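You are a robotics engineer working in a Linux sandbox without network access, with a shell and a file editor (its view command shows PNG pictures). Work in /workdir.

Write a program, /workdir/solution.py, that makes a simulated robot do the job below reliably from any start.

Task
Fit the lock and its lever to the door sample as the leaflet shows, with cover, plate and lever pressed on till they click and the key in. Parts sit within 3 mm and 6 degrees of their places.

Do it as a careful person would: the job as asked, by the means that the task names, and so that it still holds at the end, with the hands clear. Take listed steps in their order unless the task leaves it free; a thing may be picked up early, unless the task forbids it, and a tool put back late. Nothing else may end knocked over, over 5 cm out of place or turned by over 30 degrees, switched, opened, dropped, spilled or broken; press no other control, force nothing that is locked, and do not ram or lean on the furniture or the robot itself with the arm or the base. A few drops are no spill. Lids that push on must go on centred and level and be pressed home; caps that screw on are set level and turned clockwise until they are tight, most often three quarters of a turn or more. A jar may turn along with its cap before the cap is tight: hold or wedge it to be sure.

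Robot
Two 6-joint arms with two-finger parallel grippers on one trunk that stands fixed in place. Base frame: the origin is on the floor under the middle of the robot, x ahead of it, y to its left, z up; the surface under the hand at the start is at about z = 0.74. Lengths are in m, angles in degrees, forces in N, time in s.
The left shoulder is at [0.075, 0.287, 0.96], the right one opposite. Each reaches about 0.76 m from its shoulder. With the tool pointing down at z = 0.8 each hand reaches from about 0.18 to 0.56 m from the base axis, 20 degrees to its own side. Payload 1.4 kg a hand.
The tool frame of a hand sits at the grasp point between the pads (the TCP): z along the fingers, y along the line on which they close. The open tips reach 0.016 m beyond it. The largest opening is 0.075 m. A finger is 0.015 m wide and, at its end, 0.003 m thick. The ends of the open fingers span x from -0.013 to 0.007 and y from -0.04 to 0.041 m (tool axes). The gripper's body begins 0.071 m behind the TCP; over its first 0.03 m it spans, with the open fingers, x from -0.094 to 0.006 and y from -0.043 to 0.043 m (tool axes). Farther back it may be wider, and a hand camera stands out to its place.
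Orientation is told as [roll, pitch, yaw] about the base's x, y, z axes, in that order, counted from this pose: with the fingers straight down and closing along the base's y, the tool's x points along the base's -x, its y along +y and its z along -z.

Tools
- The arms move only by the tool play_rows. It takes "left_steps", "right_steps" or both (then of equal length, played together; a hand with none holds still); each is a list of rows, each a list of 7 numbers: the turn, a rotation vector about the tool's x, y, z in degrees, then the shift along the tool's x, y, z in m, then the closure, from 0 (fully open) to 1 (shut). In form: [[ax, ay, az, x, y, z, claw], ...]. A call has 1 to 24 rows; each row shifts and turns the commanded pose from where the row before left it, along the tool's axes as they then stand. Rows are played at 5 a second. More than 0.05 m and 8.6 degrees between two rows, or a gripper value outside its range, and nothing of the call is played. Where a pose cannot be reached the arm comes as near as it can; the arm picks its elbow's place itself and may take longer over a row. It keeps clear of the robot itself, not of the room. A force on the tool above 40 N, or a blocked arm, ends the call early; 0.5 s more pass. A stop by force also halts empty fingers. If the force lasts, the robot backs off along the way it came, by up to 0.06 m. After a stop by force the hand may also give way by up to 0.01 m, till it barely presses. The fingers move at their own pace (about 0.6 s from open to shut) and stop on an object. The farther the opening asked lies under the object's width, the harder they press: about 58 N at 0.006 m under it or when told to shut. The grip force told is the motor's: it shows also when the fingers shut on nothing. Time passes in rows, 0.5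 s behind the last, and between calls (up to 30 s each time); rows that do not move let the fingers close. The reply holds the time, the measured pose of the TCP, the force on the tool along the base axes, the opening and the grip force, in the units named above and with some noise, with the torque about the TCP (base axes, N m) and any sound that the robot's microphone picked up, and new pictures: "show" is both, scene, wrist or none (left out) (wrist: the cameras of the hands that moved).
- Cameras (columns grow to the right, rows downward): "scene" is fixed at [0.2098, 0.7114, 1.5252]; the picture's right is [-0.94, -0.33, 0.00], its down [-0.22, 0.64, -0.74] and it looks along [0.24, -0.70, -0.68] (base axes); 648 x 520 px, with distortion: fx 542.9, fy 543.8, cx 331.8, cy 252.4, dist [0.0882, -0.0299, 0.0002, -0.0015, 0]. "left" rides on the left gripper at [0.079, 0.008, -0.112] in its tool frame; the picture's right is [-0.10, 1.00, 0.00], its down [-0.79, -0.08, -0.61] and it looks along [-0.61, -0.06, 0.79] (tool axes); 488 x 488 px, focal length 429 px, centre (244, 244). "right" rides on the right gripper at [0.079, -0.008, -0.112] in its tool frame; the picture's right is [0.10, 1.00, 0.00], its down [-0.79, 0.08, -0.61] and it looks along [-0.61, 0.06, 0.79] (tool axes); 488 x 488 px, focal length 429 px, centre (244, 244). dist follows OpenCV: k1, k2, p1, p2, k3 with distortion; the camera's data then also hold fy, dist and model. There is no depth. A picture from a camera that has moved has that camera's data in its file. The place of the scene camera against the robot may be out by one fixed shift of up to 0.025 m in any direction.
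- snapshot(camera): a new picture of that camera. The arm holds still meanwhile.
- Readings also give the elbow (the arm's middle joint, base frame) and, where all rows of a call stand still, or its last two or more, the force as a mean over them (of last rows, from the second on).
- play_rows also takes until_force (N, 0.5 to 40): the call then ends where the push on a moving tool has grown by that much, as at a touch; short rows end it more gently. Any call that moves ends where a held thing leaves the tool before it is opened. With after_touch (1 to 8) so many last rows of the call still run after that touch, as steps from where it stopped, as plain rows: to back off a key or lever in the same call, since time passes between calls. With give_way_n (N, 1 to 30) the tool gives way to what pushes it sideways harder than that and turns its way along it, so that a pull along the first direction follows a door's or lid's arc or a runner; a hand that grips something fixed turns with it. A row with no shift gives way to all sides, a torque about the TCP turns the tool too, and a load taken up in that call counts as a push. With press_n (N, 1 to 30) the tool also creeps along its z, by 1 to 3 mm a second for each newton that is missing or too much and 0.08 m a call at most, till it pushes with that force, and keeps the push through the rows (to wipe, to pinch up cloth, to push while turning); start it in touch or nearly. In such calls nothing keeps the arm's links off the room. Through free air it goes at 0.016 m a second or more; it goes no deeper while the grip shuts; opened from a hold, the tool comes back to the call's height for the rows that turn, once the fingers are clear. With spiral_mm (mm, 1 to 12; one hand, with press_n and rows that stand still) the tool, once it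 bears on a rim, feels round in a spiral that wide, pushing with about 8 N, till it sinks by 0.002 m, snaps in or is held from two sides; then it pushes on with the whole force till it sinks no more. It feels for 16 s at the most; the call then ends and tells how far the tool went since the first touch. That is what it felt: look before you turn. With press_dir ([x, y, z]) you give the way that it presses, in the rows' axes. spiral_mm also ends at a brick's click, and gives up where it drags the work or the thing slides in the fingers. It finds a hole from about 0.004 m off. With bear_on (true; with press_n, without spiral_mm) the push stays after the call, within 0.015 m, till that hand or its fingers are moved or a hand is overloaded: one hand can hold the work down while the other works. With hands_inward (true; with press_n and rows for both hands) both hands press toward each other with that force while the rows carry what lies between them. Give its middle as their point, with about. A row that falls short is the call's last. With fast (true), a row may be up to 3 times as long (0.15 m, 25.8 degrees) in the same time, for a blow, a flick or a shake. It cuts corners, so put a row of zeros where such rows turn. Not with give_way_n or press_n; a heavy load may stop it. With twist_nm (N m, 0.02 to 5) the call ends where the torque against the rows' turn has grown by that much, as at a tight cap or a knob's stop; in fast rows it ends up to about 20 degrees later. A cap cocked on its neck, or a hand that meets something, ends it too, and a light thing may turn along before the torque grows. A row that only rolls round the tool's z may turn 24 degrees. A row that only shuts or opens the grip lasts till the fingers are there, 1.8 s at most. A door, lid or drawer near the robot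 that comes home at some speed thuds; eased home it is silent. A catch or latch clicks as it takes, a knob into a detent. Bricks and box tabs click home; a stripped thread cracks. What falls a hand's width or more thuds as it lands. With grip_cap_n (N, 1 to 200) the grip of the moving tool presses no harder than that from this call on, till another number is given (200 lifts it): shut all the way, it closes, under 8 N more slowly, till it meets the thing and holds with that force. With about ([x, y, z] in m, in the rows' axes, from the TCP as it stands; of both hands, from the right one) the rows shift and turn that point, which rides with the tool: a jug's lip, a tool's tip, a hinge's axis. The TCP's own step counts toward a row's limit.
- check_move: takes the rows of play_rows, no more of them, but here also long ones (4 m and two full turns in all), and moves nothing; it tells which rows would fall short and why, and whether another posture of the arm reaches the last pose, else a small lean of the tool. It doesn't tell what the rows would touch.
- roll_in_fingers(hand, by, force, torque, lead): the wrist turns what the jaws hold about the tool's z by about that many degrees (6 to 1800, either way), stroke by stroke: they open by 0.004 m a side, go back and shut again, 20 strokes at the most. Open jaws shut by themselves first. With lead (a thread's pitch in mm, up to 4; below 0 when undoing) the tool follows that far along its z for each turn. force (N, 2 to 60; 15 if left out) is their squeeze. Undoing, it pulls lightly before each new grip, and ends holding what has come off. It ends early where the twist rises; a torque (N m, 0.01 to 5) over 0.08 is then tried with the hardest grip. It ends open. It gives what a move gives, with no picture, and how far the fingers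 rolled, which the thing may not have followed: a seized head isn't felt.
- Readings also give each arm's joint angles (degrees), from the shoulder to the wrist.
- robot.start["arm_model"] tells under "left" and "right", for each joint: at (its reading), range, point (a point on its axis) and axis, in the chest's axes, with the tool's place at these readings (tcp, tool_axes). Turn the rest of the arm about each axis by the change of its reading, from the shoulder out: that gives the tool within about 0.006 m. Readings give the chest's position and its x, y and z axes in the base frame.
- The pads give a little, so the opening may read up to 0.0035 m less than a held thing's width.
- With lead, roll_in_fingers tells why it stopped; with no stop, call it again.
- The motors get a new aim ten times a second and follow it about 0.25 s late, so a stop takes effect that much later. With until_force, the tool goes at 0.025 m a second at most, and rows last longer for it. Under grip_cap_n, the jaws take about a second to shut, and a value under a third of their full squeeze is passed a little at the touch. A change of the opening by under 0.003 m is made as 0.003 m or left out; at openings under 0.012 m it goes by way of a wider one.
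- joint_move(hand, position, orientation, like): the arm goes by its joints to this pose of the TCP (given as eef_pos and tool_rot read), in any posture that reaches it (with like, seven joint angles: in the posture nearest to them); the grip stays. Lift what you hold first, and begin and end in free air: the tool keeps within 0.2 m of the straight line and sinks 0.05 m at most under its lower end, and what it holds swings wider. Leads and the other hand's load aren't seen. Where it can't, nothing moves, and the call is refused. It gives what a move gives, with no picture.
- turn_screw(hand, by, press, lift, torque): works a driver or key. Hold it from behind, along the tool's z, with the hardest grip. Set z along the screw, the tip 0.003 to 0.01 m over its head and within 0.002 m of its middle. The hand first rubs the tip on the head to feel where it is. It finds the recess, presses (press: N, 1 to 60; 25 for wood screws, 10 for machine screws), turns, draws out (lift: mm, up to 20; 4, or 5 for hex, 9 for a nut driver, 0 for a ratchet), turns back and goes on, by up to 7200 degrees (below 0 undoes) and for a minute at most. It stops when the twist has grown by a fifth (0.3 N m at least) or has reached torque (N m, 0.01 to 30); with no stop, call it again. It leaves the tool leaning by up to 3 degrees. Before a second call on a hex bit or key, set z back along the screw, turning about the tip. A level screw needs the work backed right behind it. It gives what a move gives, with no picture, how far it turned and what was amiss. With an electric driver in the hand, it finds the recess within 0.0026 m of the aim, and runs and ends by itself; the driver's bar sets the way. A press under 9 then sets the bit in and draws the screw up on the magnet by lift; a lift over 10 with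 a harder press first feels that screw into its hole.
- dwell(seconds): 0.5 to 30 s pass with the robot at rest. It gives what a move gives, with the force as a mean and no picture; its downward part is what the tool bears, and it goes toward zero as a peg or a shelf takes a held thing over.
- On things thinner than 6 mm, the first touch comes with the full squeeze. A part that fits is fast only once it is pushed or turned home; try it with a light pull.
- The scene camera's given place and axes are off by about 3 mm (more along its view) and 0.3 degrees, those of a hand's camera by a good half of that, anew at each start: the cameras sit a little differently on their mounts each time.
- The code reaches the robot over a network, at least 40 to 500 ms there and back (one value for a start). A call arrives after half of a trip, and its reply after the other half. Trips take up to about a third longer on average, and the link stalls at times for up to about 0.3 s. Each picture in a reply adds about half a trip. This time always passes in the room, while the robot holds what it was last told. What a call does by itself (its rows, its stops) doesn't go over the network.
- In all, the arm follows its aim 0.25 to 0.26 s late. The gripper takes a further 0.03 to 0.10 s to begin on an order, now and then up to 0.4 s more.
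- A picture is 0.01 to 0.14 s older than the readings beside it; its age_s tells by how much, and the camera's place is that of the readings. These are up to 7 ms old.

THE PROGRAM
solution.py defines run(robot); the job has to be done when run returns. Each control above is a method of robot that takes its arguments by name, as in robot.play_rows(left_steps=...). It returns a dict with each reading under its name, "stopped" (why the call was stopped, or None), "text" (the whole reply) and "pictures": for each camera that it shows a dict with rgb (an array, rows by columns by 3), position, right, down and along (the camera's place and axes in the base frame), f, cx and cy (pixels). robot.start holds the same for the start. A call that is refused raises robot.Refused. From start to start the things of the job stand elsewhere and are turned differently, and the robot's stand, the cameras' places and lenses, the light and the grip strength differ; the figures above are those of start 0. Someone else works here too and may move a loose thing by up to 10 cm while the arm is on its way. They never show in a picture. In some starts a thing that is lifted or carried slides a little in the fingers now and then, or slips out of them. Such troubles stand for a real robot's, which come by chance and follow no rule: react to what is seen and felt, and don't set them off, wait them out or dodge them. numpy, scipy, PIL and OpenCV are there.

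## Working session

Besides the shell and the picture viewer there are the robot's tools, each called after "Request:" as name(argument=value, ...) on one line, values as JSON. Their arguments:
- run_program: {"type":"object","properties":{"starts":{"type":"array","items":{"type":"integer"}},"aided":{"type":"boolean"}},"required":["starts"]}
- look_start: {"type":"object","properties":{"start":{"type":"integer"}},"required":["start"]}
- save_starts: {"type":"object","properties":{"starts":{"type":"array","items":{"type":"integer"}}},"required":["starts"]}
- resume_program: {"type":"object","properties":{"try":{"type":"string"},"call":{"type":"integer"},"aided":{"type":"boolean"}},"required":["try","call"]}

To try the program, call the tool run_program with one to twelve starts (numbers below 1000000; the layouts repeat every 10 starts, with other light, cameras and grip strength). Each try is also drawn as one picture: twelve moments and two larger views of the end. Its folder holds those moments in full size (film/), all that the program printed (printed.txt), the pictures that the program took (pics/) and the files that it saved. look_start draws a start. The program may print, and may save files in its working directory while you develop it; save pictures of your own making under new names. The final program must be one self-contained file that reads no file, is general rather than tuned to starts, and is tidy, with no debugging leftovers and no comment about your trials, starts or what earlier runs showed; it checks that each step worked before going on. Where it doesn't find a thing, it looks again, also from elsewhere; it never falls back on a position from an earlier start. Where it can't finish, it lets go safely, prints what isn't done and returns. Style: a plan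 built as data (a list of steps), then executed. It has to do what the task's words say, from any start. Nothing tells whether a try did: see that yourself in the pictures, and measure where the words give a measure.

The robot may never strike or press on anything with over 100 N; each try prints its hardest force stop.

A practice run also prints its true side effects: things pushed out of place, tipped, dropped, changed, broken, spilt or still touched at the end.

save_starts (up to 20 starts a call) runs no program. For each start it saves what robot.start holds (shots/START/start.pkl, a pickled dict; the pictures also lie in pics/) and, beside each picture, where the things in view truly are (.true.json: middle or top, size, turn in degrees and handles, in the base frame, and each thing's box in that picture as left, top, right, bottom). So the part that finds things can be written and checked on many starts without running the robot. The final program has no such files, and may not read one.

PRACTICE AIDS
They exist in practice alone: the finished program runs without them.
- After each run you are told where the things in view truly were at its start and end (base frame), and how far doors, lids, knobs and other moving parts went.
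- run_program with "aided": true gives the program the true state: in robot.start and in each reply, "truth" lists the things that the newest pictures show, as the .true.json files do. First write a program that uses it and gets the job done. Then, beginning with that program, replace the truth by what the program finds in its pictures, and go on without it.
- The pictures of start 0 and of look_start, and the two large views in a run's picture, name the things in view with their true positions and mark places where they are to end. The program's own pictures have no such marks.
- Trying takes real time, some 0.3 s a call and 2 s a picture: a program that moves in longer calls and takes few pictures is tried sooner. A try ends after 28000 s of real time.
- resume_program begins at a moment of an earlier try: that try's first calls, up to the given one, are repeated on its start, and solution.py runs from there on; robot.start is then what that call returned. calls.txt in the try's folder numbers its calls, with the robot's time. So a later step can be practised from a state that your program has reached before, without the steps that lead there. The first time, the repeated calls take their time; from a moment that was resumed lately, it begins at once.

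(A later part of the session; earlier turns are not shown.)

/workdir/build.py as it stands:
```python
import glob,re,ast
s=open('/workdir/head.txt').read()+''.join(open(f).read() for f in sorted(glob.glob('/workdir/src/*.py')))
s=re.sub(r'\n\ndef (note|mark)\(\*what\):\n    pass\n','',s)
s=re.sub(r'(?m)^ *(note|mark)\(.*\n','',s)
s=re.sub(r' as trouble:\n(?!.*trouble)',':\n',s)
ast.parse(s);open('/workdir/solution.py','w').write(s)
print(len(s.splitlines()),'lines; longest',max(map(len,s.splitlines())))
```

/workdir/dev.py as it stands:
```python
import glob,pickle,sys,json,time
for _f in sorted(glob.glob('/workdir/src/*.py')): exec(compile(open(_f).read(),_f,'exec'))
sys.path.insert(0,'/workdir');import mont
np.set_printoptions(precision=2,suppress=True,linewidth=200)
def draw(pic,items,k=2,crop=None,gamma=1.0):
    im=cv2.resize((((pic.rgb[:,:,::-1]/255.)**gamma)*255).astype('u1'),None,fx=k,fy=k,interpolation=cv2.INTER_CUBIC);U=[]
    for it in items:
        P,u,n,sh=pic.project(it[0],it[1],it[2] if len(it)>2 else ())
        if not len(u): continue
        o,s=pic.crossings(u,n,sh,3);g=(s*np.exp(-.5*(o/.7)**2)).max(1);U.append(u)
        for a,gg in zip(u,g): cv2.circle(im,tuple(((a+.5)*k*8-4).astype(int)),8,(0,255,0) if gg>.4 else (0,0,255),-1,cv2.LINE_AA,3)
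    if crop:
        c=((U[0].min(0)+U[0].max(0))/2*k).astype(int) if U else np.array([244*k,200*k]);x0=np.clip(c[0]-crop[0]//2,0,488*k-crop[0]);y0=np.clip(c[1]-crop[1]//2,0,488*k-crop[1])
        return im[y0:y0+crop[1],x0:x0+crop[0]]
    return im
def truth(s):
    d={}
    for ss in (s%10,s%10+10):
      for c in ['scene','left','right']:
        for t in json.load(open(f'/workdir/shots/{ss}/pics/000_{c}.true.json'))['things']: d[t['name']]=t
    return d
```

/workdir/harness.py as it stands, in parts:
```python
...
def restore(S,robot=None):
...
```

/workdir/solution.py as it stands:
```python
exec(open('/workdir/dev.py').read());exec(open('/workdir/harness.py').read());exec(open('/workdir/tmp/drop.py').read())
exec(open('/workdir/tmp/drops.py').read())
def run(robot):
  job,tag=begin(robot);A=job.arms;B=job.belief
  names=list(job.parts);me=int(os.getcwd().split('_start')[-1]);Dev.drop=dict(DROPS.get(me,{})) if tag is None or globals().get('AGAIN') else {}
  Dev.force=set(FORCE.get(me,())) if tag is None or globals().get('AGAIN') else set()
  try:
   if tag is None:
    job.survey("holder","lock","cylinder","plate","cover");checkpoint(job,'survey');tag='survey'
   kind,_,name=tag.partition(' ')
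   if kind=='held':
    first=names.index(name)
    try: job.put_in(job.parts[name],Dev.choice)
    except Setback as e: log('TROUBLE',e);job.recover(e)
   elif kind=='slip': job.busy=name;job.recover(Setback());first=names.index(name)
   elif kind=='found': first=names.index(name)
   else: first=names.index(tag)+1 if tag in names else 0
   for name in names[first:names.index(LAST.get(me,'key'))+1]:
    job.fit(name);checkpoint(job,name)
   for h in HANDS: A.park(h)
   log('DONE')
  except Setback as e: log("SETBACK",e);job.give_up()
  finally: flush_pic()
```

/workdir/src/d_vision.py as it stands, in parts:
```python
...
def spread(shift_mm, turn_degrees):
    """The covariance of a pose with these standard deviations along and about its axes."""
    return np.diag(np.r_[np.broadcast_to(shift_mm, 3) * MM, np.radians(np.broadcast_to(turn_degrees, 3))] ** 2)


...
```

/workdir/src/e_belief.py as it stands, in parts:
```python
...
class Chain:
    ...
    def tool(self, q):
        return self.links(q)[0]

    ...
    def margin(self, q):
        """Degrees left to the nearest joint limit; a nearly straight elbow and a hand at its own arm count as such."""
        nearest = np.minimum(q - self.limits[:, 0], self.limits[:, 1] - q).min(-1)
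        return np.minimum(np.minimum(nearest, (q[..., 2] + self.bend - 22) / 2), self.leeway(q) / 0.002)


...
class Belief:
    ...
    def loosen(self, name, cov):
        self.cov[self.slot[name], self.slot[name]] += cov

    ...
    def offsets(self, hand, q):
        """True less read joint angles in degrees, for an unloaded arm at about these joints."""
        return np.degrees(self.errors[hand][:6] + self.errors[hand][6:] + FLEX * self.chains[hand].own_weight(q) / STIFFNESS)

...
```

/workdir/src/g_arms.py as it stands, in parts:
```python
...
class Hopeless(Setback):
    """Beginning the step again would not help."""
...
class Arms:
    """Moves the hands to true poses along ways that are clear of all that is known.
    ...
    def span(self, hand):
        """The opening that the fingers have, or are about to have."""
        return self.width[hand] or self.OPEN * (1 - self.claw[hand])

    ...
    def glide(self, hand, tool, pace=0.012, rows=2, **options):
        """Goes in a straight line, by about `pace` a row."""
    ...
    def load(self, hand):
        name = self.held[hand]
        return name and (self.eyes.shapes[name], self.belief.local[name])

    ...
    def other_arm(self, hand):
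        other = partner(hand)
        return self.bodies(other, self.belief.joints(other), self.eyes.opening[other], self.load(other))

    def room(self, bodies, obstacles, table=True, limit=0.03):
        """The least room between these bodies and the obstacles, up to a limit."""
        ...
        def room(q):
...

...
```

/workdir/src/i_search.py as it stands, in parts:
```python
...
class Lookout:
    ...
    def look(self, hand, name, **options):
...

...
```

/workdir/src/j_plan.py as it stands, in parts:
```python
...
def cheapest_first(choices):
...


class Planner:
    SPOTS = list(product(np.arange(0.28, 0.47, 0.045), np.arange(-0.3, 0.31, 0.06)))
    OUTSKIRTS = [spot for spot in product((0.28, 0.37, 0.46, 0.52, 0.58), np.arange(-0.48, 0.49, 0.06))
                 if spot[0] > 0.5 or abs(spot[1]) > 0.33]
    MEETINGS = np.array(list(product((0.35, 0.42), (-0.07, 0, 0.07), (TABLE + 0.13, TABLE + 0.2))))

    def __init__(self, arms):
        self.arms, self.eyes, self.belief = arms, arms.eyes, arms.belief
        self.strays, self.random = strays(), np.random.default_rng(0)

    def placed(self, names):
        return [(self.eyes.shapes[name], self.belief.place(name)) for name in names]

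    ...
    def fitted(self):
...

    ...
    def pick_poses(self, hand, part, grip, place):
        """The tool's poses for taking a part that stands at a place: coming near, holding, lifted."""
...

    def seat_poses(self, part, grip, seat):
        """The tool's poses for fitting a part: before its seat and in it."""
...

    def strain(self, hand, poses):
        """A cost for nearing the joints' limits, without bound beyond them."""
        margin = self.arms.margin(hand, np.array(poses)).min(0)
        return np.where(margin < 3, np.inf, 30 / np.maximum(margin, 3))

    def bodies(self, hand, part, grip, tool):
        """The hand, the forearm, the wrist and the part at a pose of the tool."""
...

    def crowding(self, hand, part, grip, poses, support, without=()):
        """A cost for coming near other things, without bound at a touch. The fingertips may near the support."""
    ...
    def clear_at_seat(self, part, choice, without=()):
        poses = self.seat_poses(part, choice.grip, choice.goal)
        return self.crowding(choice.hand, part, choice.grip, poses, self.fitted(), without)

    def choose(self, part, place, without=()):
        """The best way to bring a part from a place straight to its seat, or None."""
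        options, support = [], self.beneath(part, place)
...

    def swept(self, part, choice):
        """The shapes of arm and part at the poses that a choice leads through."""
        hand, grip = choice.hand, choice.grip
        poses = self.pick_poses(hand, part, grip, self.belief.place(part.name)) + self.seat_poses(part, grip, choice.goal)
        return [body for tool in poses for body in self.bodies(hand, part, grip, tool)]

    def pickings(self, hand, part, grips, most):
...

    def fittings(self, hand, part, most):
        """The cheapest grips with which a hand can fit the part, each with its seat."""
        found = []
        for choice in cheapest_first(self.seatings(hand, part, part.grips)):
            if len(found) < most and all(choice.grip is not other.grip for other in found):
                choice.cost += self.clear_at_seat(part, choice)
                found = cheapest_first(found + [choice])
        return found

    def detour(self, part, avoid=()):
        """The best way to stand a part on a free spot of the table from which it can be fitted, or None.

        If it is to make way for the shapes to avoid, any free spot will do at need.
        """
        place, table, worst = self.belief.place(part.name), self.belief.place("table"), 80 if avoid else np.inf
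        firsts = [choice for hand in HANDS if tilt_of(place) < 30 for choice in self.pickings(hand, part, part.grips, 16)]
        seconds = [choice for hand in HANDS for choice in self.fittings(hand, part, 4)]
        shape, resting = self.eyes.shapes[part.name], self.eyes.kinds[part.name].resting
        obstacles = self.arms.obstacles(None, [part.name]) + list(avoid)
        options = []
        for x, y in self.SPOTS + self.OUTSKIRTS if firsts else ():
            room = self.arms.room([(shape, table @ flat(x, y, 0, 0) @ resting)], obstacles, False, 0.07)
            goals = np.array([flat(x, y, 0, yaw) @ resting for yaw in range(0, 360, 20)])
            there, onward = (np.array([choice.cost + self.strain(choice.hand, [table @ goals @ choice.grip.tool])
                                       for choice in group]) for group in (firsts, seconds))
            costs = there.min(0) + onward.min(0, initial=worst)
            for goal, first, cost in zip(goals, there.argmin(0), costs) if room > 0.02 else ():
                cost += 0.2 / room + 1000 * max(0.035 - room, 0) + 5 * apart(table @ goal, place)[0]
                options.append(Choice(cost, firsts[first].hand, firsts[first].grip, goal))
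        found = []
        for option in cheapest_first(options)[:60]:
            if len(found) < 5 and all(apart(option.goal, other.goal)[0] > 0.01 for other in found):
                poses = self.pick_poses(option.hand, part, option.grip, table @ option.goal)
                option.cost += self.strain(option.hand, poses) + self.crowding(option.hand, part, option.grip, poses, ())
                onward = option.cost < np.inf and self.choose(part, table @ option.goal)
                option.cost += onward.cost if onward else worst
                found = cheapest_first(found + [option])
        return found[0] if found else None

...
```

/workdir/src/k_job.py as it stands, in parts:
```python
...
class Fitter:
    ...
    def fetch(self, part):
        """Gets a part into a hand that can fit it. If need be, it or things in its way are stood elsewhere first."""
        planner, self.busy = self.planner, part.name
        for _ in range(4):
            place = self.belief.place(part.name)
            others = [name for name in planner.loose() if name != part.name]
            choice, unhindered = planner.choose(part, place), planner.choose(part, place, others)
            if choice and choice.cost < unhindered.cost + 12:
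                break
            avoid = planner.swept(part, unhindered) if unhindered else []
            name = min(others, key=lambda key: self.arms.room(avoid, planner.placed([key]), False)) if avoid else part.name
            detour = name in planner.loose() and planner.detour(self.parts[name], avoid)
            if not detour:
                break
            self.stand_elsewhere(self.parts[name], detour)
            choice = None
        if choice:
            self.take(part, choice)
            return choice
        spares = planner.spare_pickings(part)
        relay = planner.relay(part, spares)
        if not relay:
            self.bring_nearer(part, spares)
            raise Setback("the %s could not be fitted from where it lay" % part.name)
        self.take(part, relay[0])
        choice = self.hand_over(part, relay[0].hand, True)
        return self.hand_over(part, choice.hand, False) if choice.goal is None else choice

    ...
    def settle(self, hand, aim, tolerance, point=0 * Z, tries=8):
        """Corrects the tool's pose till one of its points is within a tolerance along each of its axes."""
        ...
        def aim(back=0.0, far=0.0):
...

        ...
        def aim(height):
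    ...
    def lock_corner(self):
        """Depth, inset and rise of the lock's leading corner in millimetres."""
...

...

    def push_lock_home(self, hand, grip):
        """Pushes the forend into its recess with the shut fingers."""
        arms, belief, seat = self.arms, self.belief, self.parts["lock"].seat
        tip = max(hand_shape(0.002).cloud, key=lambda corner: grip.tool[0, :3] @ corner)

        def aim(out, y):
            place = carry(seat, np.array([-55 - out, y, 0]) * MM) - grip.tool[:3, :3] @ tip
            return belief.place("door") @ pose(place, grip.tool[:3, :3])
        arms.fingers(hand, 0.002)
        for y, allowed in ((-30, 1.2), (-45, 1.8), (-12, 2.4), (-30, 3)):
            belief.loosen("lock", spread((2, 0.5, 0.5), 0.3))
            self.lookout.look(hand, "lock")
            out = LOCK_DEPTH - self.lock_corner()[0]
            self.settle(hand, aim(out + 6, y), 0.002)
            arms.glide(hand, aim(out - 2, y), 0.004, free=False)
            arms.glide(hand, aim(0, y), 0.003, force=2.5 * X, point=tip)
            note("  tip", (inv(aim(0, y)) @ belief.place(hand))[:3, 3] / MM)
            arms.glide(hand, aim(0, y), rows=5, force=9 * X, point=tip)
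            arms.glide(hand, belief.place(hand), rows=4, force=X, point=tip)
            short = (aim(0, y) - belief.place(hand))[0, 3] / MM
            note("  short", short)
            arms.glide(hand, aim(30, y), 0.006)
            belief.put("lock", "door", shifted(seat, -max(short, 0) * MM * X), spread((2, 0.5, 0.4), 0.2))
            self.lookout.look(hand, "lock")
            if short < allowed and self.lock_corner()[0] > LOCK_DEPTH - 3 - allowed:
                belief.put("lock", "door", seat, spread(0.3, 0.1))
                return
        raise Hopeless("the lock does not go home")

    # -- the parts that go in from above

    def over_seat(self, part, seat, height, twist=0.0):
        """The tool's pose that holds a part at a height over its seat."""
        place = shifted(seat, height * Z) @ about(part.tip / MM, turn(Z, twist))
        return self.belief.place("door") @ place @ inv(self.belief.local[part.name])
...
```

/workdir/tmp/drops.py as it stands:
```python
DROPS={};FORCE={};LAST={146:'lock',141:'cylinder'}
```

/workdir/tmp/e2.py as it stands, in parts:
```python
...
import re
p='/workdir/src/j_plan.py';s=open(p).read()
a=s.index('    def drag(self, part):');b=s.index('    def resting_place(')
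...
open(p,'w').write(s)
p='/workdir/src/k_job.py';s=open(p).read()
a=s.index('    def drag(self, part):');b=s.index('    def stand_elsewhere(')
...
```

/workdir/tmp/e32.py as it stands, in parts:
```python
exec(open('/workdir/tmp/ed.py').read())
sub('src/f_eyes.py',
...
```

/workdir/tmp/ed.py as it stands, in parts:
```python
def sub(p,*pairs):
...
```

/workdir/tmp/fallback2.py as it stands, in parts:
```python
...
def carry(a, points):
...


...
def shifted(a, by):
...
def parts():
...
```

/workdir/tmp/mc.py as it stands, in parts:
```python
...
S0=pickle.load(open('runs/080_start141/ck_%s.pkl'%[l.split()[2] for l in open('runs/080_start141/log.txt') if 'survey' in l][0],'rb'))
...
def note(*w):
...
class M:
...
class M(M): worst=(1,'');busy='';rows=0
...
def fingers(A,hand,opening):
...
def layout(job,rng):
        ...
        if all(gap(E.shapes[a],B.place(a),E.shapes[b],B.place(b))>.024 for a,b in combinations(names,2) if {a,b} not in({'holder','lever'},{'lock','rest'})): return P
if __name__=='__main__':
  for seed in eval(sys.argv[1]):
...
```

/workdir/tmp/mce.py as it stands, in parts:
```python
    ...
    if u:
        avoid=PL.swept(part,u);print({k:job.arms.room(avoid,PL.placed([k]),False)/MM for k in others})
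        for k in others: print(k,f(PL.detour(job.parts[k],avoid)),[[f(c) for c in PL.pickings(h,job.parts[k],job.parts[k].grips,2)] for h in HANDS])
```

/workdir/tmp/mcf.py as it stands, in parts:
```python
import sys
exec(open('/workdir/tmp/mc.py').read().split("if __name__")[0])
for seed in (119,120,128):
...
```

```bash
cd /workdir; cat > tmp/e1.py <<'EOF'
exec(open('tmp/ed.py').read())
sub('src/j_plan.py',
('''    def swept(self, part, choice):
        """The shapes of arm and part at the poses that a choice leads through."""
        hand, grip = choice.hand, choice.grip
        poses = self.pick_poses(hand, part, grip, self.belief.place(part.name)) + self.seat_poses(part, grip, choice.goal)
        return [body for tool in poses for body in self.bodies(hand, part, grip, tool)]
''','''    def swept(self, part, choice, place=None):
        """The shapes of arm and part at the poses that a choice leads through: at the seat, and at the part's place."""
        hand, grip = choice.hand, choice.grip
        poses = self.seat_poses(part, grip, choice.goal) + ([] if place is None else self.pick_poses(hand, part, grip, place))
        return [body for tool in poses for body in self.bodies(hand, part, grip, tool)]

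    def barred(self, part, others):
        """The shapes that need room at a part's seat, if some other parts keep both hands from it."""
        if any(self.fittings(hand, part, 1) for hand in HANDS):
            return []
        choices = cheapest_first(choice for hand in HANDS for choice in self.fittings(hand, part, 4, others))
        return self.swept(part, choices[0]) if choices else []
'''),
('''    def fittings(self, hand, part, most):''','''    def fittings(self, hand, part, most, without=()):'''),
('''                choice.cost += self.clear_at_seat(part, choice)
''','''                choice.cost += self.clear_at_seat(part, choice, without)
'''),
('''    OUTSKIRTS = [spot for spot in product((0.28, 0.37, 0.46, 0.52, 0.58), np.arange(-0.48, 0.49, 0.06))
''','''    OUTSKIRTS = [spot for spot in product((0.28, 0.37, 0.46, 0.52, 0.58), np.arange(-0.42, 0.43, 0.06))
'''),
('''            costs = there.min(0) + onward.min(0, initial=worst)
''','''            costs = there.min(0) + onward.min(0, initial=worst) + 100 * ((x, y) in self.OUTSKIRTS)
'''))
sub('src/k_job.py',
('''planner.swept(part, unhindered) if unhindered else []''','''planner.swept(part, unhindered, place) if unhindered else planner.barred(part, others)'''),
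('''        for _ in range(4):
            place = self.belief.place(part.name)
''','''        for _ in range(5):
            place = self.belief.place(part.name)
'''))
EOF
python tmp/e1.py; awk 'length>130' src/*.py; sed -i 's/PL.swept(part,u)/PL.swept(part,u,place)/' tmp/mce.py; (OMP_NUM_THREADS=1 timeout 500 python tmp/mc.py "(60,119)" | cut -c1-300 &) ; OMP_NUM_THREADS=1 timeout 500 python tmp/mc.py "(120,128,137)" | cut -c1-300
```

```text
            note("HUNT", name, middle / MM, sighting.place[2, :3] * 10, "merit %.0f q %.2f clear %d afloat %.1f proof %.1f" % (sighting.merit, sighting.quality, sighting.clear, sighting.afloat / MM, sighting.proof), sighting.home and sighting.home[0])
60 ok 14s/0.8  cyl:r143 loc:l21 cyl:r17 spi:r14 ros:r13 cov:r13 pla:r15 lev:r14 key:r12 
119 ok 26s/0.4  cyl:r46 loc:l26 loc:r5 cyl:r17 spi:r14 ros:r13 cov:r14 pla:r19 lev:r14 key:r13 
120 ok 26s/0.3  cyl:r36 loc:l29 loc:r8 cyl:r12 spi:r13 ros:r13 cov:r12 pla:r15 lev:r15 key:r13 
128 ok 21s/0.6  cyl:r37 loc:r41 loc:l14 cyl:r13 spi:r13 ros:r12 cov:r12 pla:r12 lev:r14 key:r12 
137 ok 13s/0.8 worst -12 ('cylinder', 'park') loc:l24 cyl:r42 cyl:r17 spi:r13 ros:r13 cov:l16 pla:r16 lev:r14 key:r13 
```

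```bash
cd /workdir; grep -n "def barred" src/j_plan.py; cat > tmp/mcg.py <<'EOF'
import sys
exec(open('/workdir/tmp/mc.py').read().split("if __name__")[0])
_f=Arms.follow
def follow2(A,hand,path,force=0*Z,point=0*Z,free=True):
    who=[f.name for f in traceback.extract_stack()[-5:-1]];B=A.belief
    if who[-1]=='travel':
        names=[n for n in A.eyes.shapes if n not in A.held.values()]
        for k,q in enumerate([B.q[hand]]+list(path)):
            bod=A.bodies(hand,q+B.offsets(hand,q),A.span(hand),A.load(hand))
            rs={n:A.room(bod,[(A.eyes.shapes[n],B.place(n))],False,.01) for n in names};rs['arm']=A.room(bod,A.other_arm(hand),False,.01)
            n=min(rs,key=rs.get)
            if rs[n]<0: print(M.busy,who[-3:],hand,k,len(path),n,round(rs[n]*1000),np.round(A.chains[hand].tool(q)[:3,3]*1000))
    return _f(A,hand,path,force,point,free)
Arms.follow=follow2
job=restore(cp.deepcopy(S0));P=layout(job,np.random.default_rng(int(sys.argv[1])))
print({k:np.round(np.array(v)*(1000,1000,1)).astype(int).tolist() for k,v in P.items()})
for name in ('lock','cylinder'):
    M.busy=name;job.fit(name)
EOF
OMP_NUM_THREADS=1 timeout 300 python tmp/mcg.py 137 | cut -c1-250 | head -20
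```

```text
117:    def barred(self, part, others):
{'door': [581, -65, 0], 'lock': [599, 246, -22], 'holder': [436, -407, 16], 'cylinder': [387, -179, 185], 'cover': [472, 392, 0], 'plate': [314, -12, 251]}
cylinder ['take', 'park', 'travel'] left 0 33 cylinder -18 [474. -98. 778.]
cylinder ['take', 'park', 'travel'] left 1 33 cylinder -17 [ 475. -100.  788.]
cylinder ['take', 'park', 'travel'] left 2 33 cylinder -12 [ 476. -101.  799.]
cylinder ['take', 'park', 'travel'] left 3 33 cylinder -5 [485. -93. 803.]
```

```bash
cd /workdir; cat > tmp/e1.py <<'EOF'
exec(open('tmp/ed.py').read())
sub('src/j_plan.py',
('''    def strain(self, hand, poses):
''','''    def pushing(self, part, choice):
        """The shapes of the arm that pushes the lock home, which it does in the middle of the forend."""
        tool = self.belief.place("door") @ choice.goal @ choice.grip.tool
        aside = -0.03 - carry(choice.grip.tool, 0.015 * Z)[1]
        return [body for out in (0.014, 0.038, 0.06) if part.name == "lock"
                for body in self.bodies(choice.hand, part, choice.grip, shifted(tool, np.array([-out, aside, 0])))[:-1]]

    def strain(self, hand, poses):
'''),
('''        poses = self.seat_poses(part, choice.grip, choice.goal)
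        return self.crowding(''','''        poses = self.seat_poses(part, choice.grip, choice.goal)
        loose = self.placed(name for name in self.loose() if name not in (part.name, *without))
        if self.arms.room(self.pushing(part, choice), loose, False, 0.008) < 0.008:
            return np.inf
        return self.crowding('''),
('''        return [body for tool in poses for body in self.bodies(hand, part, grip, tool)]
''','''        return [body for tool in poses for body in self.bodies(hand, part, grip, tool)] + self.pushing(part, choice)
'''))
EOF
python tmp/e1.py; OMP_NUM_THREADS=1 timeout 300 python tmp/mcg.py 137 | cut -c1-250 | head; (OMP_NUM_THREADS=1 timeout 500 python tmp/mc.py "range(146,176)" > tmp/mcA.txt 2>&1 &); OMP_NUM_THREADS=1 timeout 500 python tmp/mc.py "[60,119,120,128,137]+list(range(176,200))" > tmp/mcB.txt 2>&1; sleep 5; cat tmp/mcA.txt tmp/mcB.txt | wc -l; grep -E "FAIL|CRASH|TROUBLE|LIMIT|worst" tmp/mcA.txt tmp/mcB.txt | cut -c1-420
```

```text
{'door': [581, -65, 0], 'lock': [599, 246, -22], 'holder': [436, -407, 16], 'cylinder': [387, -179, 185], 'cover': [472, 392, 0], 'plate': [314, -12, 251]}
59
tmp/mcA.txt:161 ok 11s/0.8  cyl:r42 loc:l36 INSIST -1.7580958481145892 [0, 0] TROUBLE the left hand cannot reach where it is needed cyl:r16 spi:r14 ros:r14 cov:r13 pla:r13 lev:r15 key:r13 
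```

```bash
cd /workdir; cat > tmp/e1.py <<'EOF'
exec(open('tmp/ed.py').read())
sub('src/j_plan.py',
('''    def pushing(self, part, choice):
        """The shapes of the arm that pushes the lock home, which it does in the middle of the forend."""
        tool = self.belief.place("door") @ choice.goal @ choice.grip.tool
        aside = -0.03 - carry(choice.grip.tool, 0.015 * Z)[1]
        return [body for out in (0.014, 0.038, 0.06) if part.name == "lock"
                for body in self.bodies(choice.hand, part, choice.grip, shifted(tool, np.array([-out, aside, 0])))[:-1]]
''','''    def push_poses(self, part, choice):
        """The tool's poses for pushing the lock home, which is done in the middle of the forend."""
        tool = self.belief.place("door") @ choice.goal @ choice.grip.tool
        aside = -0.03 - carry(choice.grip.tool, 0.015 * Z)[1]
        return [shifted(tool, np.array([-out, aside, 0])) for out in (0.014, 0.038, 0.06) if part.name == "lock"]
'''),
('''        poses = self.seat_poses(part, choice.grip, choice.goal)
        loose = self.placed(name for name in self.loose() if name not in (part.name, *without))
        if self.arms.room(self.pushing(part, choice), loose, False, 0.008) < 0.008:
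            return np.inf
        return self.crowding(choice.hand, part, choice.grip, poses, self.fitted(), without)
''','''        arms, hand, grip = self.arms, choice.hand, choice.grip
        loose = self.placed(name for name in self.loose() if name not in (part.name, *without))
        for tool in self.push_poses(part, choice):
            if arms.margin(hand, tool) < 2 or arms.room(self.bodies(hand, part, grip, tool)[:-1], loose, False) < 0.008:
                return np.inf
        return self.crowding(hand, part, grip, self.seat_poses(part, grip, choice.goal), self.fitted(), without)
'''),
('''        poses = self.seat_poses(part, grip, choice.goal) + ([] if place is None else self.pick_poses(hand, part, grip, place))
        return [body for tool in poses for body in self.bodies(hand, part, grip, tool)] + self.pushing(part, choice)
''','''        poses = self.seat_poses(part, grip, choice.goal) + self.push_poses(part, choice)
        poses += [] if place is None else self.pick_poses(hand, part, grip, place)
        return [body for tool in poses for body in self.bodies(hand, part, grip, tool)]
'''))
sub('src/k_job.py',
('''    def push_lock_home(self, hand, grip):
        """Pushes the forend into its recess with the shut fingers."""
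''','''    def push_forend(self, hand, grip, y):
        """Pushes the forend at one place with the shut fingers. Gives the millimetres by which they fell short."""
'''),
('''        def aim(out, y):
''','''        def aim(out):
'''),
('''        for y, allowed in ((-30, 1.2), (-45, 1.8), (-12, 2.4), (-30, 3)):
            belief.loosen("lock", spread((2, 0.5, 0.5), 0.3))
            self.lookout.look(hand, "lock")
            out = LOCK_DEPTH - self.lock_corner()[0]
            self.settle(hand, aim(out + 6, y), 0.002)
            arms.glide(hand, aim(out - 2, y), 0.004, free=False)
            arms.glide(hand, aim(0, y), 0.003, force=2.5 * X, point=tip)
            note("  tip", (inv(aim(0, y)) @ belief.place(hand))[:3, 3] / MM)
            arms.glide(hand, aim(0, y), rows=5, force=9 * X, point=tip)
            arms.glide(hand, belief.place(hand), rows=4, force=X, point=tip)
            short = (aim(0, y) - belief.place(hand))[0, 3] / MM
            note("  short", short)
            arms.glide(hand, aim(30, y), 0.006)
            belief.put("lock", "door", shifted(seat, -max(short, 0) * MM * X), spread((2, 0.5, 0.4), 0.2))
            self.lookout.look(hand, "lock")
            if short < allowed and self.lock_corner()[0] > LOCK_DEPTH - 3 - allowed:
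                belief.put("lock", "door", seat, spread(0.3, 0.1))
                return
        raise Hopeless("the lock does not go home")
''','''        belief.loosen("lock", spread((2, 0.5, 0.5), 0.3))
        self.lookout.look(hand, "lock")
        out = LOCK_DEPTH - self.lock_corner()[0]
        self.settle(hand, aim(out + 6), 0.002)
        arms.glide(hand, aim(out - 2), 0.004, free=False)
        arms.glide(hand, aim(0), 0.003, force=2.5 * X, point=tip)
        note("  tip", (inv(aim(0)) @ belief.place(hand))[:3, 3] / MM)
        arms.glide(hand, aim(0), rows=5, force=9 * X, point=tip)
        arms.glide(hand, belief.place(hand), rows=4, force=X, point=tip)
        short = (aim(0) - belief.place(hand))[0, 3] / MM
        note("  short", short)
        belief.put("lock", "door", shifted(seat, -max(short, 0) * MM * X), spread((2, 0.5, 0.4), 0.2))
        arms.glide(hand, aim(30), 0.006)
        self.lookout.look(hand, "lock")
        return short

    def push_lock_home(self, hand, grip):
        """Pushes the lock till it is felt and seen to sit in its recess."""
        for y, allowed in ((-30, 1.2), (-45, 1.8), (-12, 2.4), (-30, 3)):
            with suppress(Setback):
                if self.push_forend(hand, grip, y) < allowed and self.lock_corner()[0] > LOCK_DEPTH - 3 - allowed:
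                    return self.belief.put("lock", "door", self.parts["lock"].seat, spread(0.3, 0.1))
        raise Hopeless("the lock does not go home")
'''))
EOF
python tmp/e1.py; (OMP_NUM_THREADS=1 timeout 540 python tmp/mc.py "range(200,232)" > tmp/mcA.txt 2>&1 &); OMP_NUM_THREADS=1 timeout 540 python tmp/mc.py "[161,60,119,120,128,137]+list(range(232,256))" > tmp/mcB.txt 2>&1; sleep 5; cat tmp/mcA.txt tmp/mcB.txt | wc -l; grep -E "FAIL|CRASH|TROUBLE|LIMIT|worst" tmp/mcA.txt tmp/mcB.txt | cut -c1-420; head -1 tmp/mcB.txt
```

```text
62
tmp/mcA.txt:201 ok 16s/3.8 worst 2 ('lock', 'grasp') cyl:r42 loc:l49 cyl:r17 spi:r14 ros:r14 cov:l15 pla:l22 lev:r15 key:r13 
tmp/mcA.txt:214 ok 18s/0.3 worst -6 ('cylinder', 'grasp') loc:l34 loc:r13 cyl:r16 spi:r14 ros:r13 cov:l14 pla:r15 lev:r14 key:r15 
161 ok 12s/1.3  cyl:r41 loc:l41 cyl:r17 spi:r14 ros:r14 cov:r13 pla:r14 lev:r15 key:r13 
```

```bash
cd /workdir; OMP_NUM_THREADS=1 timeout 300 python tmp/mcg.py 214 | cut -c1-250 | head; python build.py; cp solution.py tmp/fallback3.py; rm -rf tmp/src_ctx17; cp -r src tmp/src_ctx17; wc solution.py; python -m pyflakes solution.py 2>&1 | head; grep -n "note(\|mark(\|open(" solution.py | head
```

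```text
{'door': [536, -6, 0], 'lock': [490, 279, -11], 'holder': [375, -405, -11], 'cylinder': [320, -99, 198], 'cover': [311, 448, 0], 'plate': [310, 104, 136]}
2969 lines; longest 130
  2969  18844 157615 solution.py
python3.13: No module named pyflakes
```

Request:
run_program(starts=[150,151,152,153,154,155,156,157,158,159,160,161])

```text
start 150: the program ran to its end; ended at 532 s after 309 calls; force stops 0; side effects: none; picture: runs/081_start150/film.png
truly, at the start (base frame, m): mortise lock middle [0.563, 0.301, 0.771], turned -96.0 degrees; lock cylinder middle [0.272, -0.304, 0.774], turned 177.0 degrees; square spindle middle [0.561, -0.26, 0.791], turned -92.0 degrees; handle rose middle [0.631, -0.277, 0.769], turned -92.0 degrees; door key middle [0.558, -0.395, 0.772], turned -92.0 degrees; rose cover middle [0.426, 0.176, 0.745], turned -34.0 degrees; keyhole plate middle [0.38, 0.015, 0.744], turned 170.0 degrees; door lever middle [0.674, -0.398, 0.798], turned -92.0 degrees
truly, at the end (base frame, m): mortise lock middle [0.509, -0.055, 0.786], turned -90.0 degrees; lock cylinder middle [0.53, -0.106, 0.786], turned -90.0 degrees; door key middle [0.53, -0.098, 0.822], turned -90.0 degrees; rose cover middle [0.53, -0.025, 0.812], turned -82.0 degrees; keyhole plate middle [0.53, -0.105, 0.812], turned -90.0 degrees; door lever middle [0.586, -0.025, 0.846], turned -90.0 degrees; drain grate middle [0.431, 0.485, 0.76], turned -90.0 degrees; grate rest middle [0.431, 0.485, 0.749], turned -90.0 degrees; dip tube middle [0.535, 0.482, 0.761], turned -90.0 degrees; lock rest middle [0.578, 0.299, 0.752], turned -95.0 degrees; trap cup middle [0.542, 0.565, 0.772], turned -90.0 degrees
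The lock and its lever are fitted and the key is in.

start 151: the program ran to its end; ended at 542 s after 323 calls; force stops 0; side effects: none; picture: runs/081_start151/film.png
truly, at the start (base frame, m): mortise lock middle [0.623, 0.282, 0.771], turned -62.0 degrees; lock cylinder middle [0.251, -0.301, 0.774], turned -180.0 degrees; square spindle middle [0.43, -0.367, 0.791], turned -65.0 degrees; handle rose middle [0.5, -0.352, 0.769], turned -65.0 degrees; door key middle [0.487, -0.49, 0.772], turned -65.0 degrees; rose cover middle [0.338, -0.005, 0.745], turned 15.0 degrees; keyhole plate middle [0.376, 0.243, 0.744], turned 157.0 degrees; door lever middle [0.593, -0.441, 0.798], turned -65.0 degrees; fittings holder middle [0.498, -0.419, 0.768], turned -65.0 degrees
truly, at the end (base frame, m): mortise lock middle [0.509, -0.055, 0.786], turned -90.0 degrees; lock cylinder middle [0.53, -0.105, 0.786], turned -90.0 degrees; square spindle middle [0.53, -0.025, 0.798], turned -90.0 degrees; door key middle [0.53, -0.097, 0.822], turned -90.0 degrees; rose cover middle [0.53, -0.025, 0.812], turned -16.0 degrees; keyhole plate middle [0.53, -0.105, 0.812], turned -90.0 degrees; door lever middle [0.586, -0.025, 0.846], turned -90.0 degrees; drain grate middle [0.431, 0.485, 0.76], turned -90.0 degrees; grate rest middle [0.431, 0.485, 0.749], turned -90.0 degrees; fittings holder middle [0.498, -0.419, 0.768], turned -65.0 degrees; dip tube middle [0.535, 0.482, 0.761], turned -90.0 degrees; drain frame middle [0.435, 0.615, 0.76], turned -90.0 degrees
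The lock and its lever are fitted and the key is in.

start 152: the program ran to its end; ended at 850 s after 410 calls; force stops 0; side effects: none; picture: runs/081_start152/film.png
truly, at the start (base frame, m): mortise lock middle [0.456, 0.195, 0.771], turned -84.0 degrees; lock cylinder middle [0.672, -0.509, 0.774], turned 144.0 degrees; handle rose middle [0.45, -0.374, 0.769], turned -72.0 degrees; door key middle [0.421, -0.51, 0.772], turned -72.0 degrees; rose cover middle [0.57, 0.202, 0.745], turned -119.0 degrees; keyhole plate middle [0.354, -0.072, 0.744], turned 92.0 degrees; door lever middle [0.532, -0.473, 0.798], turned -72.0 degrees; lock rest middle [0.466, 0.196, 0.752], turned -84.0 degrees; fittings holder middle [0.44, -0.44, 0.768], turned -72.0 degrees
truly, at the end (base frame, m): mortise lock middle [0.509, -0.105, 0.786], turned -90.0 degrees; lock cylinder middle [0.53, -0.155, 0.786], turned -90.0 degrees; door key middle [0.529, -0.147, 0.822], turned -90.0 degrees; rose cover middle [0.53, -0.075, 0.812], turned -149.0 degrees; keyhole plate middle [0.53, -0.155, 0.812], turned -90.0 degrees; door lever middle [0.586, -0.075, 0.846], turned -90.0 degrees; drain grate middle [0.431, 0.435, 0.76], turned -90.0 degrees; fittings holder middle [0.44, -0.44, 0.768], turned -72.0 degrees; lock rest middle [0.466, 0.196, 0.752], turned -83.0 degrees; dip tube middle [0.535, 0.432, 0.761], turned -90.0 degrees
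The lock and its lever are fitted and the key is in.

start 153: the program ran to its end; ended at 673 s after 366 calls; force stops 0; side effects: none; picture: runs/081_start153/film.png
truly, at the start (base frame, m): mortise lock middle [0.61, 0.215, 0.771], turned -94.0 degrees; lock cylinder middle [0.596, -0.238, 0.774], turned -128.0 degrees; square spindle middle [0.437, -0.283, 0.791], turned -88.0 degrees; handle rose middle [0.507, -0.295, 0.769], turned -88.0 degrees; door key middle [0.441, -0.418, 0.772], turned -88.0 degrees; rose cover middle [0.458, 0.278, 0.745], turned 146.0 degrees; keyhole plate middle [0.344, -0.101, 0.744], turned -118.0 degrees; door lever middle [0.558, -0.414, 0.798], turned -88.0 degrees; fittings holder middle [0.479, -0.356, 0.768], turned -88.0 degrees
truly, at the end (base frame, m): mortise lock middle [0.51, -0.055, 0.786], turned -90.0 degrees; lock cylinder middle [0.53, -0.105, 0.786], turned -90.0 degrees; door key middle [0.53, -0.098, 0.822], turned -89.0 degrees; rose cover middle [0.53, -0.025, 0.812], turned 76.0 degrees; keyhole plate middle [0.53, -0.105, 0.812], turned -90.0 degrees; door lever middle [0.586, -0.025, 0.846], turned -90.0 degrees; fittings holder middle [0.478, -0.357, 0.768], turned -88.0 degrees; dip tube middle [0.535, 0.482, 0.761], turned -90.0 degrees; drain frame middle [0.435, 0.615, 0.76], turned -90.0 degrees; trap cup middle [0.542, 0.565, 0.772], turned -90.0 degrees
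The lock and its lever are fitted and the key is in.

start 154: the program ran to its end; ended at 515 s after 308 calls; force stops 0; side effects: none; picture: runs/081_start154/film.png
truly, at the start (base frame, m): mortise lock middle [0.532, 0.235, 0.771], turned -80.0 degrees; lock cylinder middle [0.661, -0.349, 0.774], turned -145.0 degrees; square spindle middle [0.398, -0.302, 0.791], turned -100.0 degrees; handle rose middle [0.464, -0.329, 0.769], turned -100.0 degrees; door key middle [0.375, -0.435, 0.772], turned -100.0 degrees; rose cover middle [0.4, 0.372, 0.745], turned -54.0 degrees; keyhole plate middle [0.396, 0.229, 0.744], turned -138.0 degrees; door lever middle [0.491, -0.455, 0.798], turned -100.0 degrees; fittings holder middle [0.425, -0.383, 0.768], turned -100.0 degrees; lock rest middle [0.542, 0.236, 0.752], turned -80.0 degrees
truly, at the end (base frame, m): mortise lock middle [0.56, -0.055, 0.786], turned -90.0 degrees; lock cylinder middle [0.58, -0.105, 0.786], turned -90.0 degrees; square spindle middle [0.58, -0.025, 0.798], turned -90.0 degrees; door key middle [0.58, -0.096, 0.822], turned -90.0 degrees; rose cover middle [0.58, -0.025, 0.812], turned -161.0 degrees; keyhole plate middle [0.58, -0.105, 0.812], turned -90.0 degrees; door lever middle [0.636, -0.025, 0.846], turned -90.0 degrees; fittings holder middle [0.425, -0.383, 0.768], turned -100.0 degrees; drain grate middle [0.481, 0.485, 0.76], turned -90.0 degrees; grate rest middle [0.481, 0.485, 0.749], turned -90.0 degrees; lock rest middle [0.544, 0.237, 0.752], turned -80.0 degrees; drain frame middle [0.485, 0.615, 0.76], turned -90.0 degrees; dip tube middle [0.585, 0.482, 0.761], turned -90.0 degrees
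The lock and its lever are fitted and the key is in.

start 155: the program ran to its end; ended at 636 s after 298 calls; force stops 0; side effects: none; picture: runs/081_start155/film.png
truly, at the start (base frame, m): mortise lock middle [0.653, 0.222, 0.771], turned -105.0 degrees; lock cylinder middle [0.393, -0.405, 0.774], turned 8.0 degrees; square spindle middle [0.496, -0.378, 0.791], turned -69.0 degrees; handle rose middle [0.567, -0.366, 0.769], turned -69.0 degrees; door key middle [0.545, -0.504, 0.772], turned -69.0 degrees; rose cover middle [0.465, 0.17, 0.745], turned -71.0 degrees; keyhole plate middle [0.365, 0.09, 0.744], turned -72.0 degrees; door lever middle [0.654, -0.461, 0.798], turned -69.0 degrees; fittings holder middle [0.561, -0.433, 0.768], turned -69.0 degrees
truly, at the end (base frame, m): mortise lock middle [0.509, -0.055, 0.786], turned -90.0 degrees; lock cylinder middle [0.53, -0.106, 0.786], turned -90.0 degrees; square spindle middle [0.53, -0.025, 0.798], turned -89.0 degrees; door key middle [0.53, -0.097, 0.822], turned -90.0 degrees; rose cover middle [0.53, -0.025, 0.812], turned -100.0 degrees; keyhole plate middle [0.53, -0.105, 0.812], turned -90.0 degrees; door lever middle [0.586, -0.025, 0.846], turned -90.0 degrees; drain grate middle [0.431, 0.485, 0.76], turned -90.0 degrees; grate rest middle [0.431, 0.485, 0.749], turned -90.0 degrees; dip tube middle [0.535, 0.482, 0.761], turned -90.0 degrees; drain frame middle [0.435, 0.615, 0.76], turned -90.0 degrees; fittings holder middle [0.56, -0.433, 0.768], turned -69.0 degrees; trap cup middle [0.542, 0.565, 0.772], turned -90.0 degrees
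The lock and its lever are fitted and the key is in.

start 156: the program ran to its end; ended at 512 s after 302 calls; force stops 0; side effects: none; picture: runs/081_start156/film.png
truly, at the start (base frame, m): mortise lock middle [0.589, 0.288, 0.771], turned -108.0 degrees; lock cylinder middle [0.559, -0.255, 0.774], turned 136.0 degrees; square spindle middle [0.29, -0.372, 0.791], turned -62.0 degrees; handle rose middle [0.359, -0.352, 0.769], turned -62.0 degrees; door key middle [0.354, -0.491, 0.772], turned -62.0 degrees; rose cover middle [0.39, 0.169, 0.745], turned -144.0 degrees; keyhole plate middle [0.293, -0.012, 0.744], turned -53.0 degrees; door lever middle [0.457, -0.436, 0.798], turned -62.0 degrees; fittings holder middle [0.361, -0.419, 0.768], turned -62.0 degrees
truly, at the end (base frame, m): mortise lock middle [0.509, -0.055, 0.786], turned -90.0 degrees; lock cylinder middle [0.53, -0.105, 0.786], turned -90.0 degrees; rose cover middle [0.53, -0.025, 0.812], turned 173.0 degrees; keyhole plate middle [0.53, -0.105, 0.812], turned -90.0 degrees; door lever middle [0.586, -0.026, 0.846], turned -91.0 degrees; fittings holder middle [0.361, -0.419, 0.768], turned -62.0 degrees; drain grate middle [0.431, 0.485, 0.76], turned -90.0 degrees; grate rest middle [0.431, 0.485, 0.749], turned -90.0 degrees; dip tube middle [0.535, 0.482, 0.761], turned -90.0 degrees; drain frame middle [0.435, 0.615, 0.76], turned -90.0 degrees; trap cup middle [0.542, 0.565, 0.772], turned -90.0 degrees
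The lock and its lever are fitted and the key is in.

start 157: the program ran to its end; ended at 481 s after 294 calls; force stops 0; side effects: none; picture: runs/081_start157/film.png
truly, at the start (base frame, m): mortise lock middle [0.597, 0.229, 0.771], turned -115.0 degrees; lock cylinder middle [0.347, -0.343, 0.774], turned -41.0 degrees; square spindle middle [0.46, -0.303, 0.791], turned -93.0 degrees; handle rose middle [0.529, -0.322, 0.769], turned -93.0 degrees; door key middle [0.453, -0.438, 0.772], turned -93.0 degrees; rose cover middle [0.411, -0.081, 0.745], turned 86.0 degrees; keyhole plate middle [0.449, 0.173, 0.744], turned -23.0 degrees; door lever middle [0.57, -0.444, 0.798], turned -93.0 degrees; fittings holder middle [0.496, -0.38, 0.768], turned -93.0 degrees; lock rest middle [0.605, 0.225, 0.752], turned -115.0 degrees
truly, at the end (base frame, m): mortise lock middle [0.509, -0.105, 0.786], turned -90.0 degrees; lock cylinder middle [0.53, -0.155, 0.786], turned -90.0 degrees; square spindle middle [0.53, -0.075, 0.798], turned -90.0 degrees; handle rose middle [0.53, -0.075, 0.806], turned -90.0 degrees; door key middle [0.53, -0.148, 0.822], turned -90.0 degrees; rose cover middle [0.53, -0.075, 0.812], turned 102.0 degrees; keyhole plate middle [0.53, -0.155, 0.812], turned -90.0 degrees; door lever middle [0.586, -0.076, 0.846], turned -91.0 degrees; drain grate middle [0.431, 0.435, 0.76], turned -90.0 degrees; grate rest middle [0.431, 0.435, 0.749], turned -90.0 degrees; fittings holder middle [0.496, -0.38, 0.768], turned -93.0 degrees; drain frame middle [0.435, 0.565, 0.76], turned -90.0 degrees; dip tube middle [0.535, 0.432, 0.761], turned -90.0 degrees; trap cup middle [0.542, 0.515, 0.772], turned -90.0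 degrees
The lock and its lever are fitted and the key is in.

start 158: the program ran to its end; ended at 560 s after 317 calls; force stops 0; side effects: none; picture: runs/081_start158/film.png
truly, at the start (base frame, m): mortise lock middle [0.615, 0.307, 0.771], turned -64.0 degrees; lock cylinder middle [0.403, -0.002, 0.774], turned -40.0 degrees; square spindle middle [0.405, -0.216, 0.791], turned -98.0 degrees; handle rose middle [0.473, -0.24, 0.769], turned -98.0 degrees; door key middle [0.387, -0.35, 0.772], turned -98.0 degrees; rose cover middle [0.47, 0.435, 0.745], turned 52.0 degrees; keyhole plate middle [0.403, 0.068, 0.744], turned -110.0 degrees; door lever middle [0.503, -0.366, 0.798], turned -98.0 degrees; fittings holder middle [0.435, -0.296, 0.768], turned -98.0 degrees; lock rest middle [0.624, 0.311, 0.752], turned -64.0 degrees
truly, at the end (base frame, m): mortise lock middle [0.56, -0.005, 0.786], turned -90.0 degrees; lock cylinder middle [0.58, -0.055, 0.786], turned -90.0 degrees; rose cover middle [0.58, 0.025, 0.812], turned -21.0 degrees; keyhole plate middle [0.58, -0.055, 0.812], turned -90.0 degrees; door lever middle [0.636, 0.025, 0.846], turned -90.0 degrees; fittings holder middle [0.435, -0.295, 0.768], turned -98.0 degrees; drain grate middle [0.481, 0.535, 0.76], turned -90.0 degrees; grate rest middle [0.481, 0.535, 0.749], turned -90.0 degrees
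The lock and its lever are fitted and the key is in.

start 159: the program ran to its end; ended at 580 s after 291 calls; force stops 0; side effects: none; picture: runs/081_start159/film.png
truly, at the start (base frame, m): mortise lock middle [0.617, 0.296, 0.771], turned -73.0 degrees; lock cylinder middle [0.466, -0.273, 0.774], turned 47.0 degrees; square spindle middle [0.42, -0.342, 0.791], turned -94.0 degrees; handle rose middle [0.489, -0.362, 0.769], turned -94.0 degrees; door key middle [0.411, -0.476, 0.772], turned -94.0 degrees; rose cover middle [0.346, 0.144, 0.745], turned -120.0 degrees; keyhole plate middle [0.362, 0.005, 0.744], turned -51.0 degrees; door lever middle [0.527, -0.485, 0.798], turned -94.0 degrees; fittings holder middle [0.455, -0.419, 0.768], turned -94.0 degrees
truly, at the end (base frame, m): mortise lock middle [0.509, -0.055, 0.786], turned -90.0 degrees; lock cylinder middle [0.53, -0.106, 0.786], turned -90.0 degrees; square spindle middle [0.53, -0.025, 0.798], turned -90.0 degrees; door key middle [0.53, -0.097, 0.822], turned -90.0 degrees; rose cover middle [0.53, -0.025, 0.812], turned -165.0 degrees; keyhole plate middle [0.53, -0.105, 0.812], turned -91.0 degrees; door lever middle [0.586, -0.026, 0.846], turned -91.0 degrees; fittings holder middle [0.455, -0.419, 0.768], turned -94.0 degrees; drain grate middle [0.431, 0.485, 0.76], turned -90.0 degrees; grate rest middle [0.431, 0.485, 0.749], turned -90.0 degrees; dip tube middle [0.535, 0.482, 0.761], turned -90.0 degrees
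The lock and its lever are fitted and the key is in.

start 160: the program ran to its end; ended at 539 s after 295 calls; force stops 0; side effects: none; picture: runs/081_start160/film.png
truly, at the start (base frame, m): mortise lock middle [0.563, 0.301, 0.771], turned -96.0 degrees; lock cylinder middle [0.272, -0.304, 0.774], turned 177.0 degrees; square spindle middle [0.561, -0.26, 0.791], turned -92.0 degrees; handle rose middle [0.631, -0.277, 0.769], turned -92.0 degrees; door key middle [0.558, -0.395, 0.772], turned -92.0 degrees; rose cover middle [0.426, 0.176, 0.745], turned -34.0 degrees; keyhole plate middle [0.38, 0.015, 0.744], turned 170.0 degrees; door lever middle [0.674, -0.398, 0.798], turned -92.0 degrees; drain grate middle [0.431, 0.485, 0.76], turned -90.0 degrees; grate rest middle [0.431, 0.485, 0.749], turned -90.0 degrees; drain frame middle [0.435, 0.615, 0.76], turned -90.0 degrees; dip tube middle [0.535, 0.482, 0.761], turned -90.0 degrees; trap cup middle [0.542, 0.565, 0.772], turned -90.0 degrees; lock rest middle [0.573, 0.3, 0.752], turned -96.0 degrees; hair sieve middle [0.542, 0.647, 0.746], turned -90.0 degrees
truly, at the end (base frame, m): mortise lock middle [0.509, -0.055, 0.786], turned -90.0 degrees; lock cylinder middle [0.53, -0.106, 0.786], turned -90.0 degrees; square spindle middle [0.53, -0.025, 0.798], turned -90.0 degrees; door key middle [0.53, -0.097, 0.822], turned -90.0 degrees; rose cover middle [0.53, -0.025, 0.812], turned -81.0 degrees; keyhole plate middle [0.53, -0.105, 0.812], turned -90.0 degrees; door lever middle [0.586, -0.025, 0.846], turned -90.0 degrees; dip tube middle [0.535, 0.482, 0.761], turned -90.0 degrees
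The lock and its lever are fitted and the key is in.

start 161: the program ran to its end; ended at 559 s after 310 calls; force stops 0; side effects: none; picture: runs/081_start161/film.png
truly, at the start (base frame, m): mortise lock middle [0.623, 0.281, 0.771], turned -62.0 degrees; lock cylinder middle [0.251, -0.301, 0.774], turned -180.0 degrees; square spindle middle [0.43, -0.368, 0.791], turned -65.0 degrees; handle rose middle [0.5, -0.352, 0.769], turned -65.0 degrees; door key middle [0.487, -0.49, 0.772], turned -65.0 degrees; rose cover middle [0.338, -0.006, 0.745], turned 15.0 degrees; keyhole plate middle [0.376, 0.243, 0.744], turned 157.0 degrees; door lever middle [0.593, -0.441, 0.798], turned -65.0 degrees; fittings holder middle [0.498, -0.419, 0.768], turned -65.0 degrees
truly, at the end (base frame, m): mortise lock middle [0.509, -0.056, 0.786], turned -90.0 degrees; lock cylinder middle [0.53, -0.105, 0.786], turned -90.0 degrees; door key middle [0.53, -0.097, 0.822], turned -90.0 degrees; rose cover middle [0.53, -0.025, 0.812], turned -17.0 degrees; keyhole plate middle [0.53, -0.105, 0.812], turned -90.0 degrees; door lever middle [0.586, -0.026, 0.846], turned -91.0 degrees; drain grate middle [0.431, 0.485, 0.76], turned -90.0 degrees; fittings holder middle [0.498, -0.419, 0.768], turned -65.0 degrees; dip tube middle [0.535, 0.482, 0.761], turned -90.0 degrees
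The lock and its lever are fitted and the key is in.
```

```bash
cd /workdir; ls runs/081_start152; sed -n 1,6p runs/081_start152/calls.txt | cut -c1-260; for d in runs/081_*; do echo $d $(grep -c -i "left the tool" $d/calls.txt) $(grep -c -i "thud" $d/calls.txt) $(grep -c -i "leant on" $d/calls.txt) $(grep -c -i "stopped" $d/calls.txt); done
```

```text
calls.txt
film
film.png
pics
printed.txt
solution.py
1 4.4 s play_rows
2 6.9 s play_rows
3 10.6 s play_rows
4 10.8 s snapshot
5 28.7 s play_rows
6 28.9 s snapshot
runs/081_start150 0 0 0 0
runs/081_start151 0 0 0 0
runs/081_start152 0 0 0 0
runs/081_start153 0 0 0 0
runs/081_start154 0 0 0 0
runs/081_start155 0 0 0 0
runs/081_start156 0 0 0 0
runs/081_start157 0 0 0 0
runs/081_start158 0 0 0 0
runs/081_start159 0 0 0 0
runs/081_start160 0 0 0 0
runs/081_start161 0 0 0 0
```

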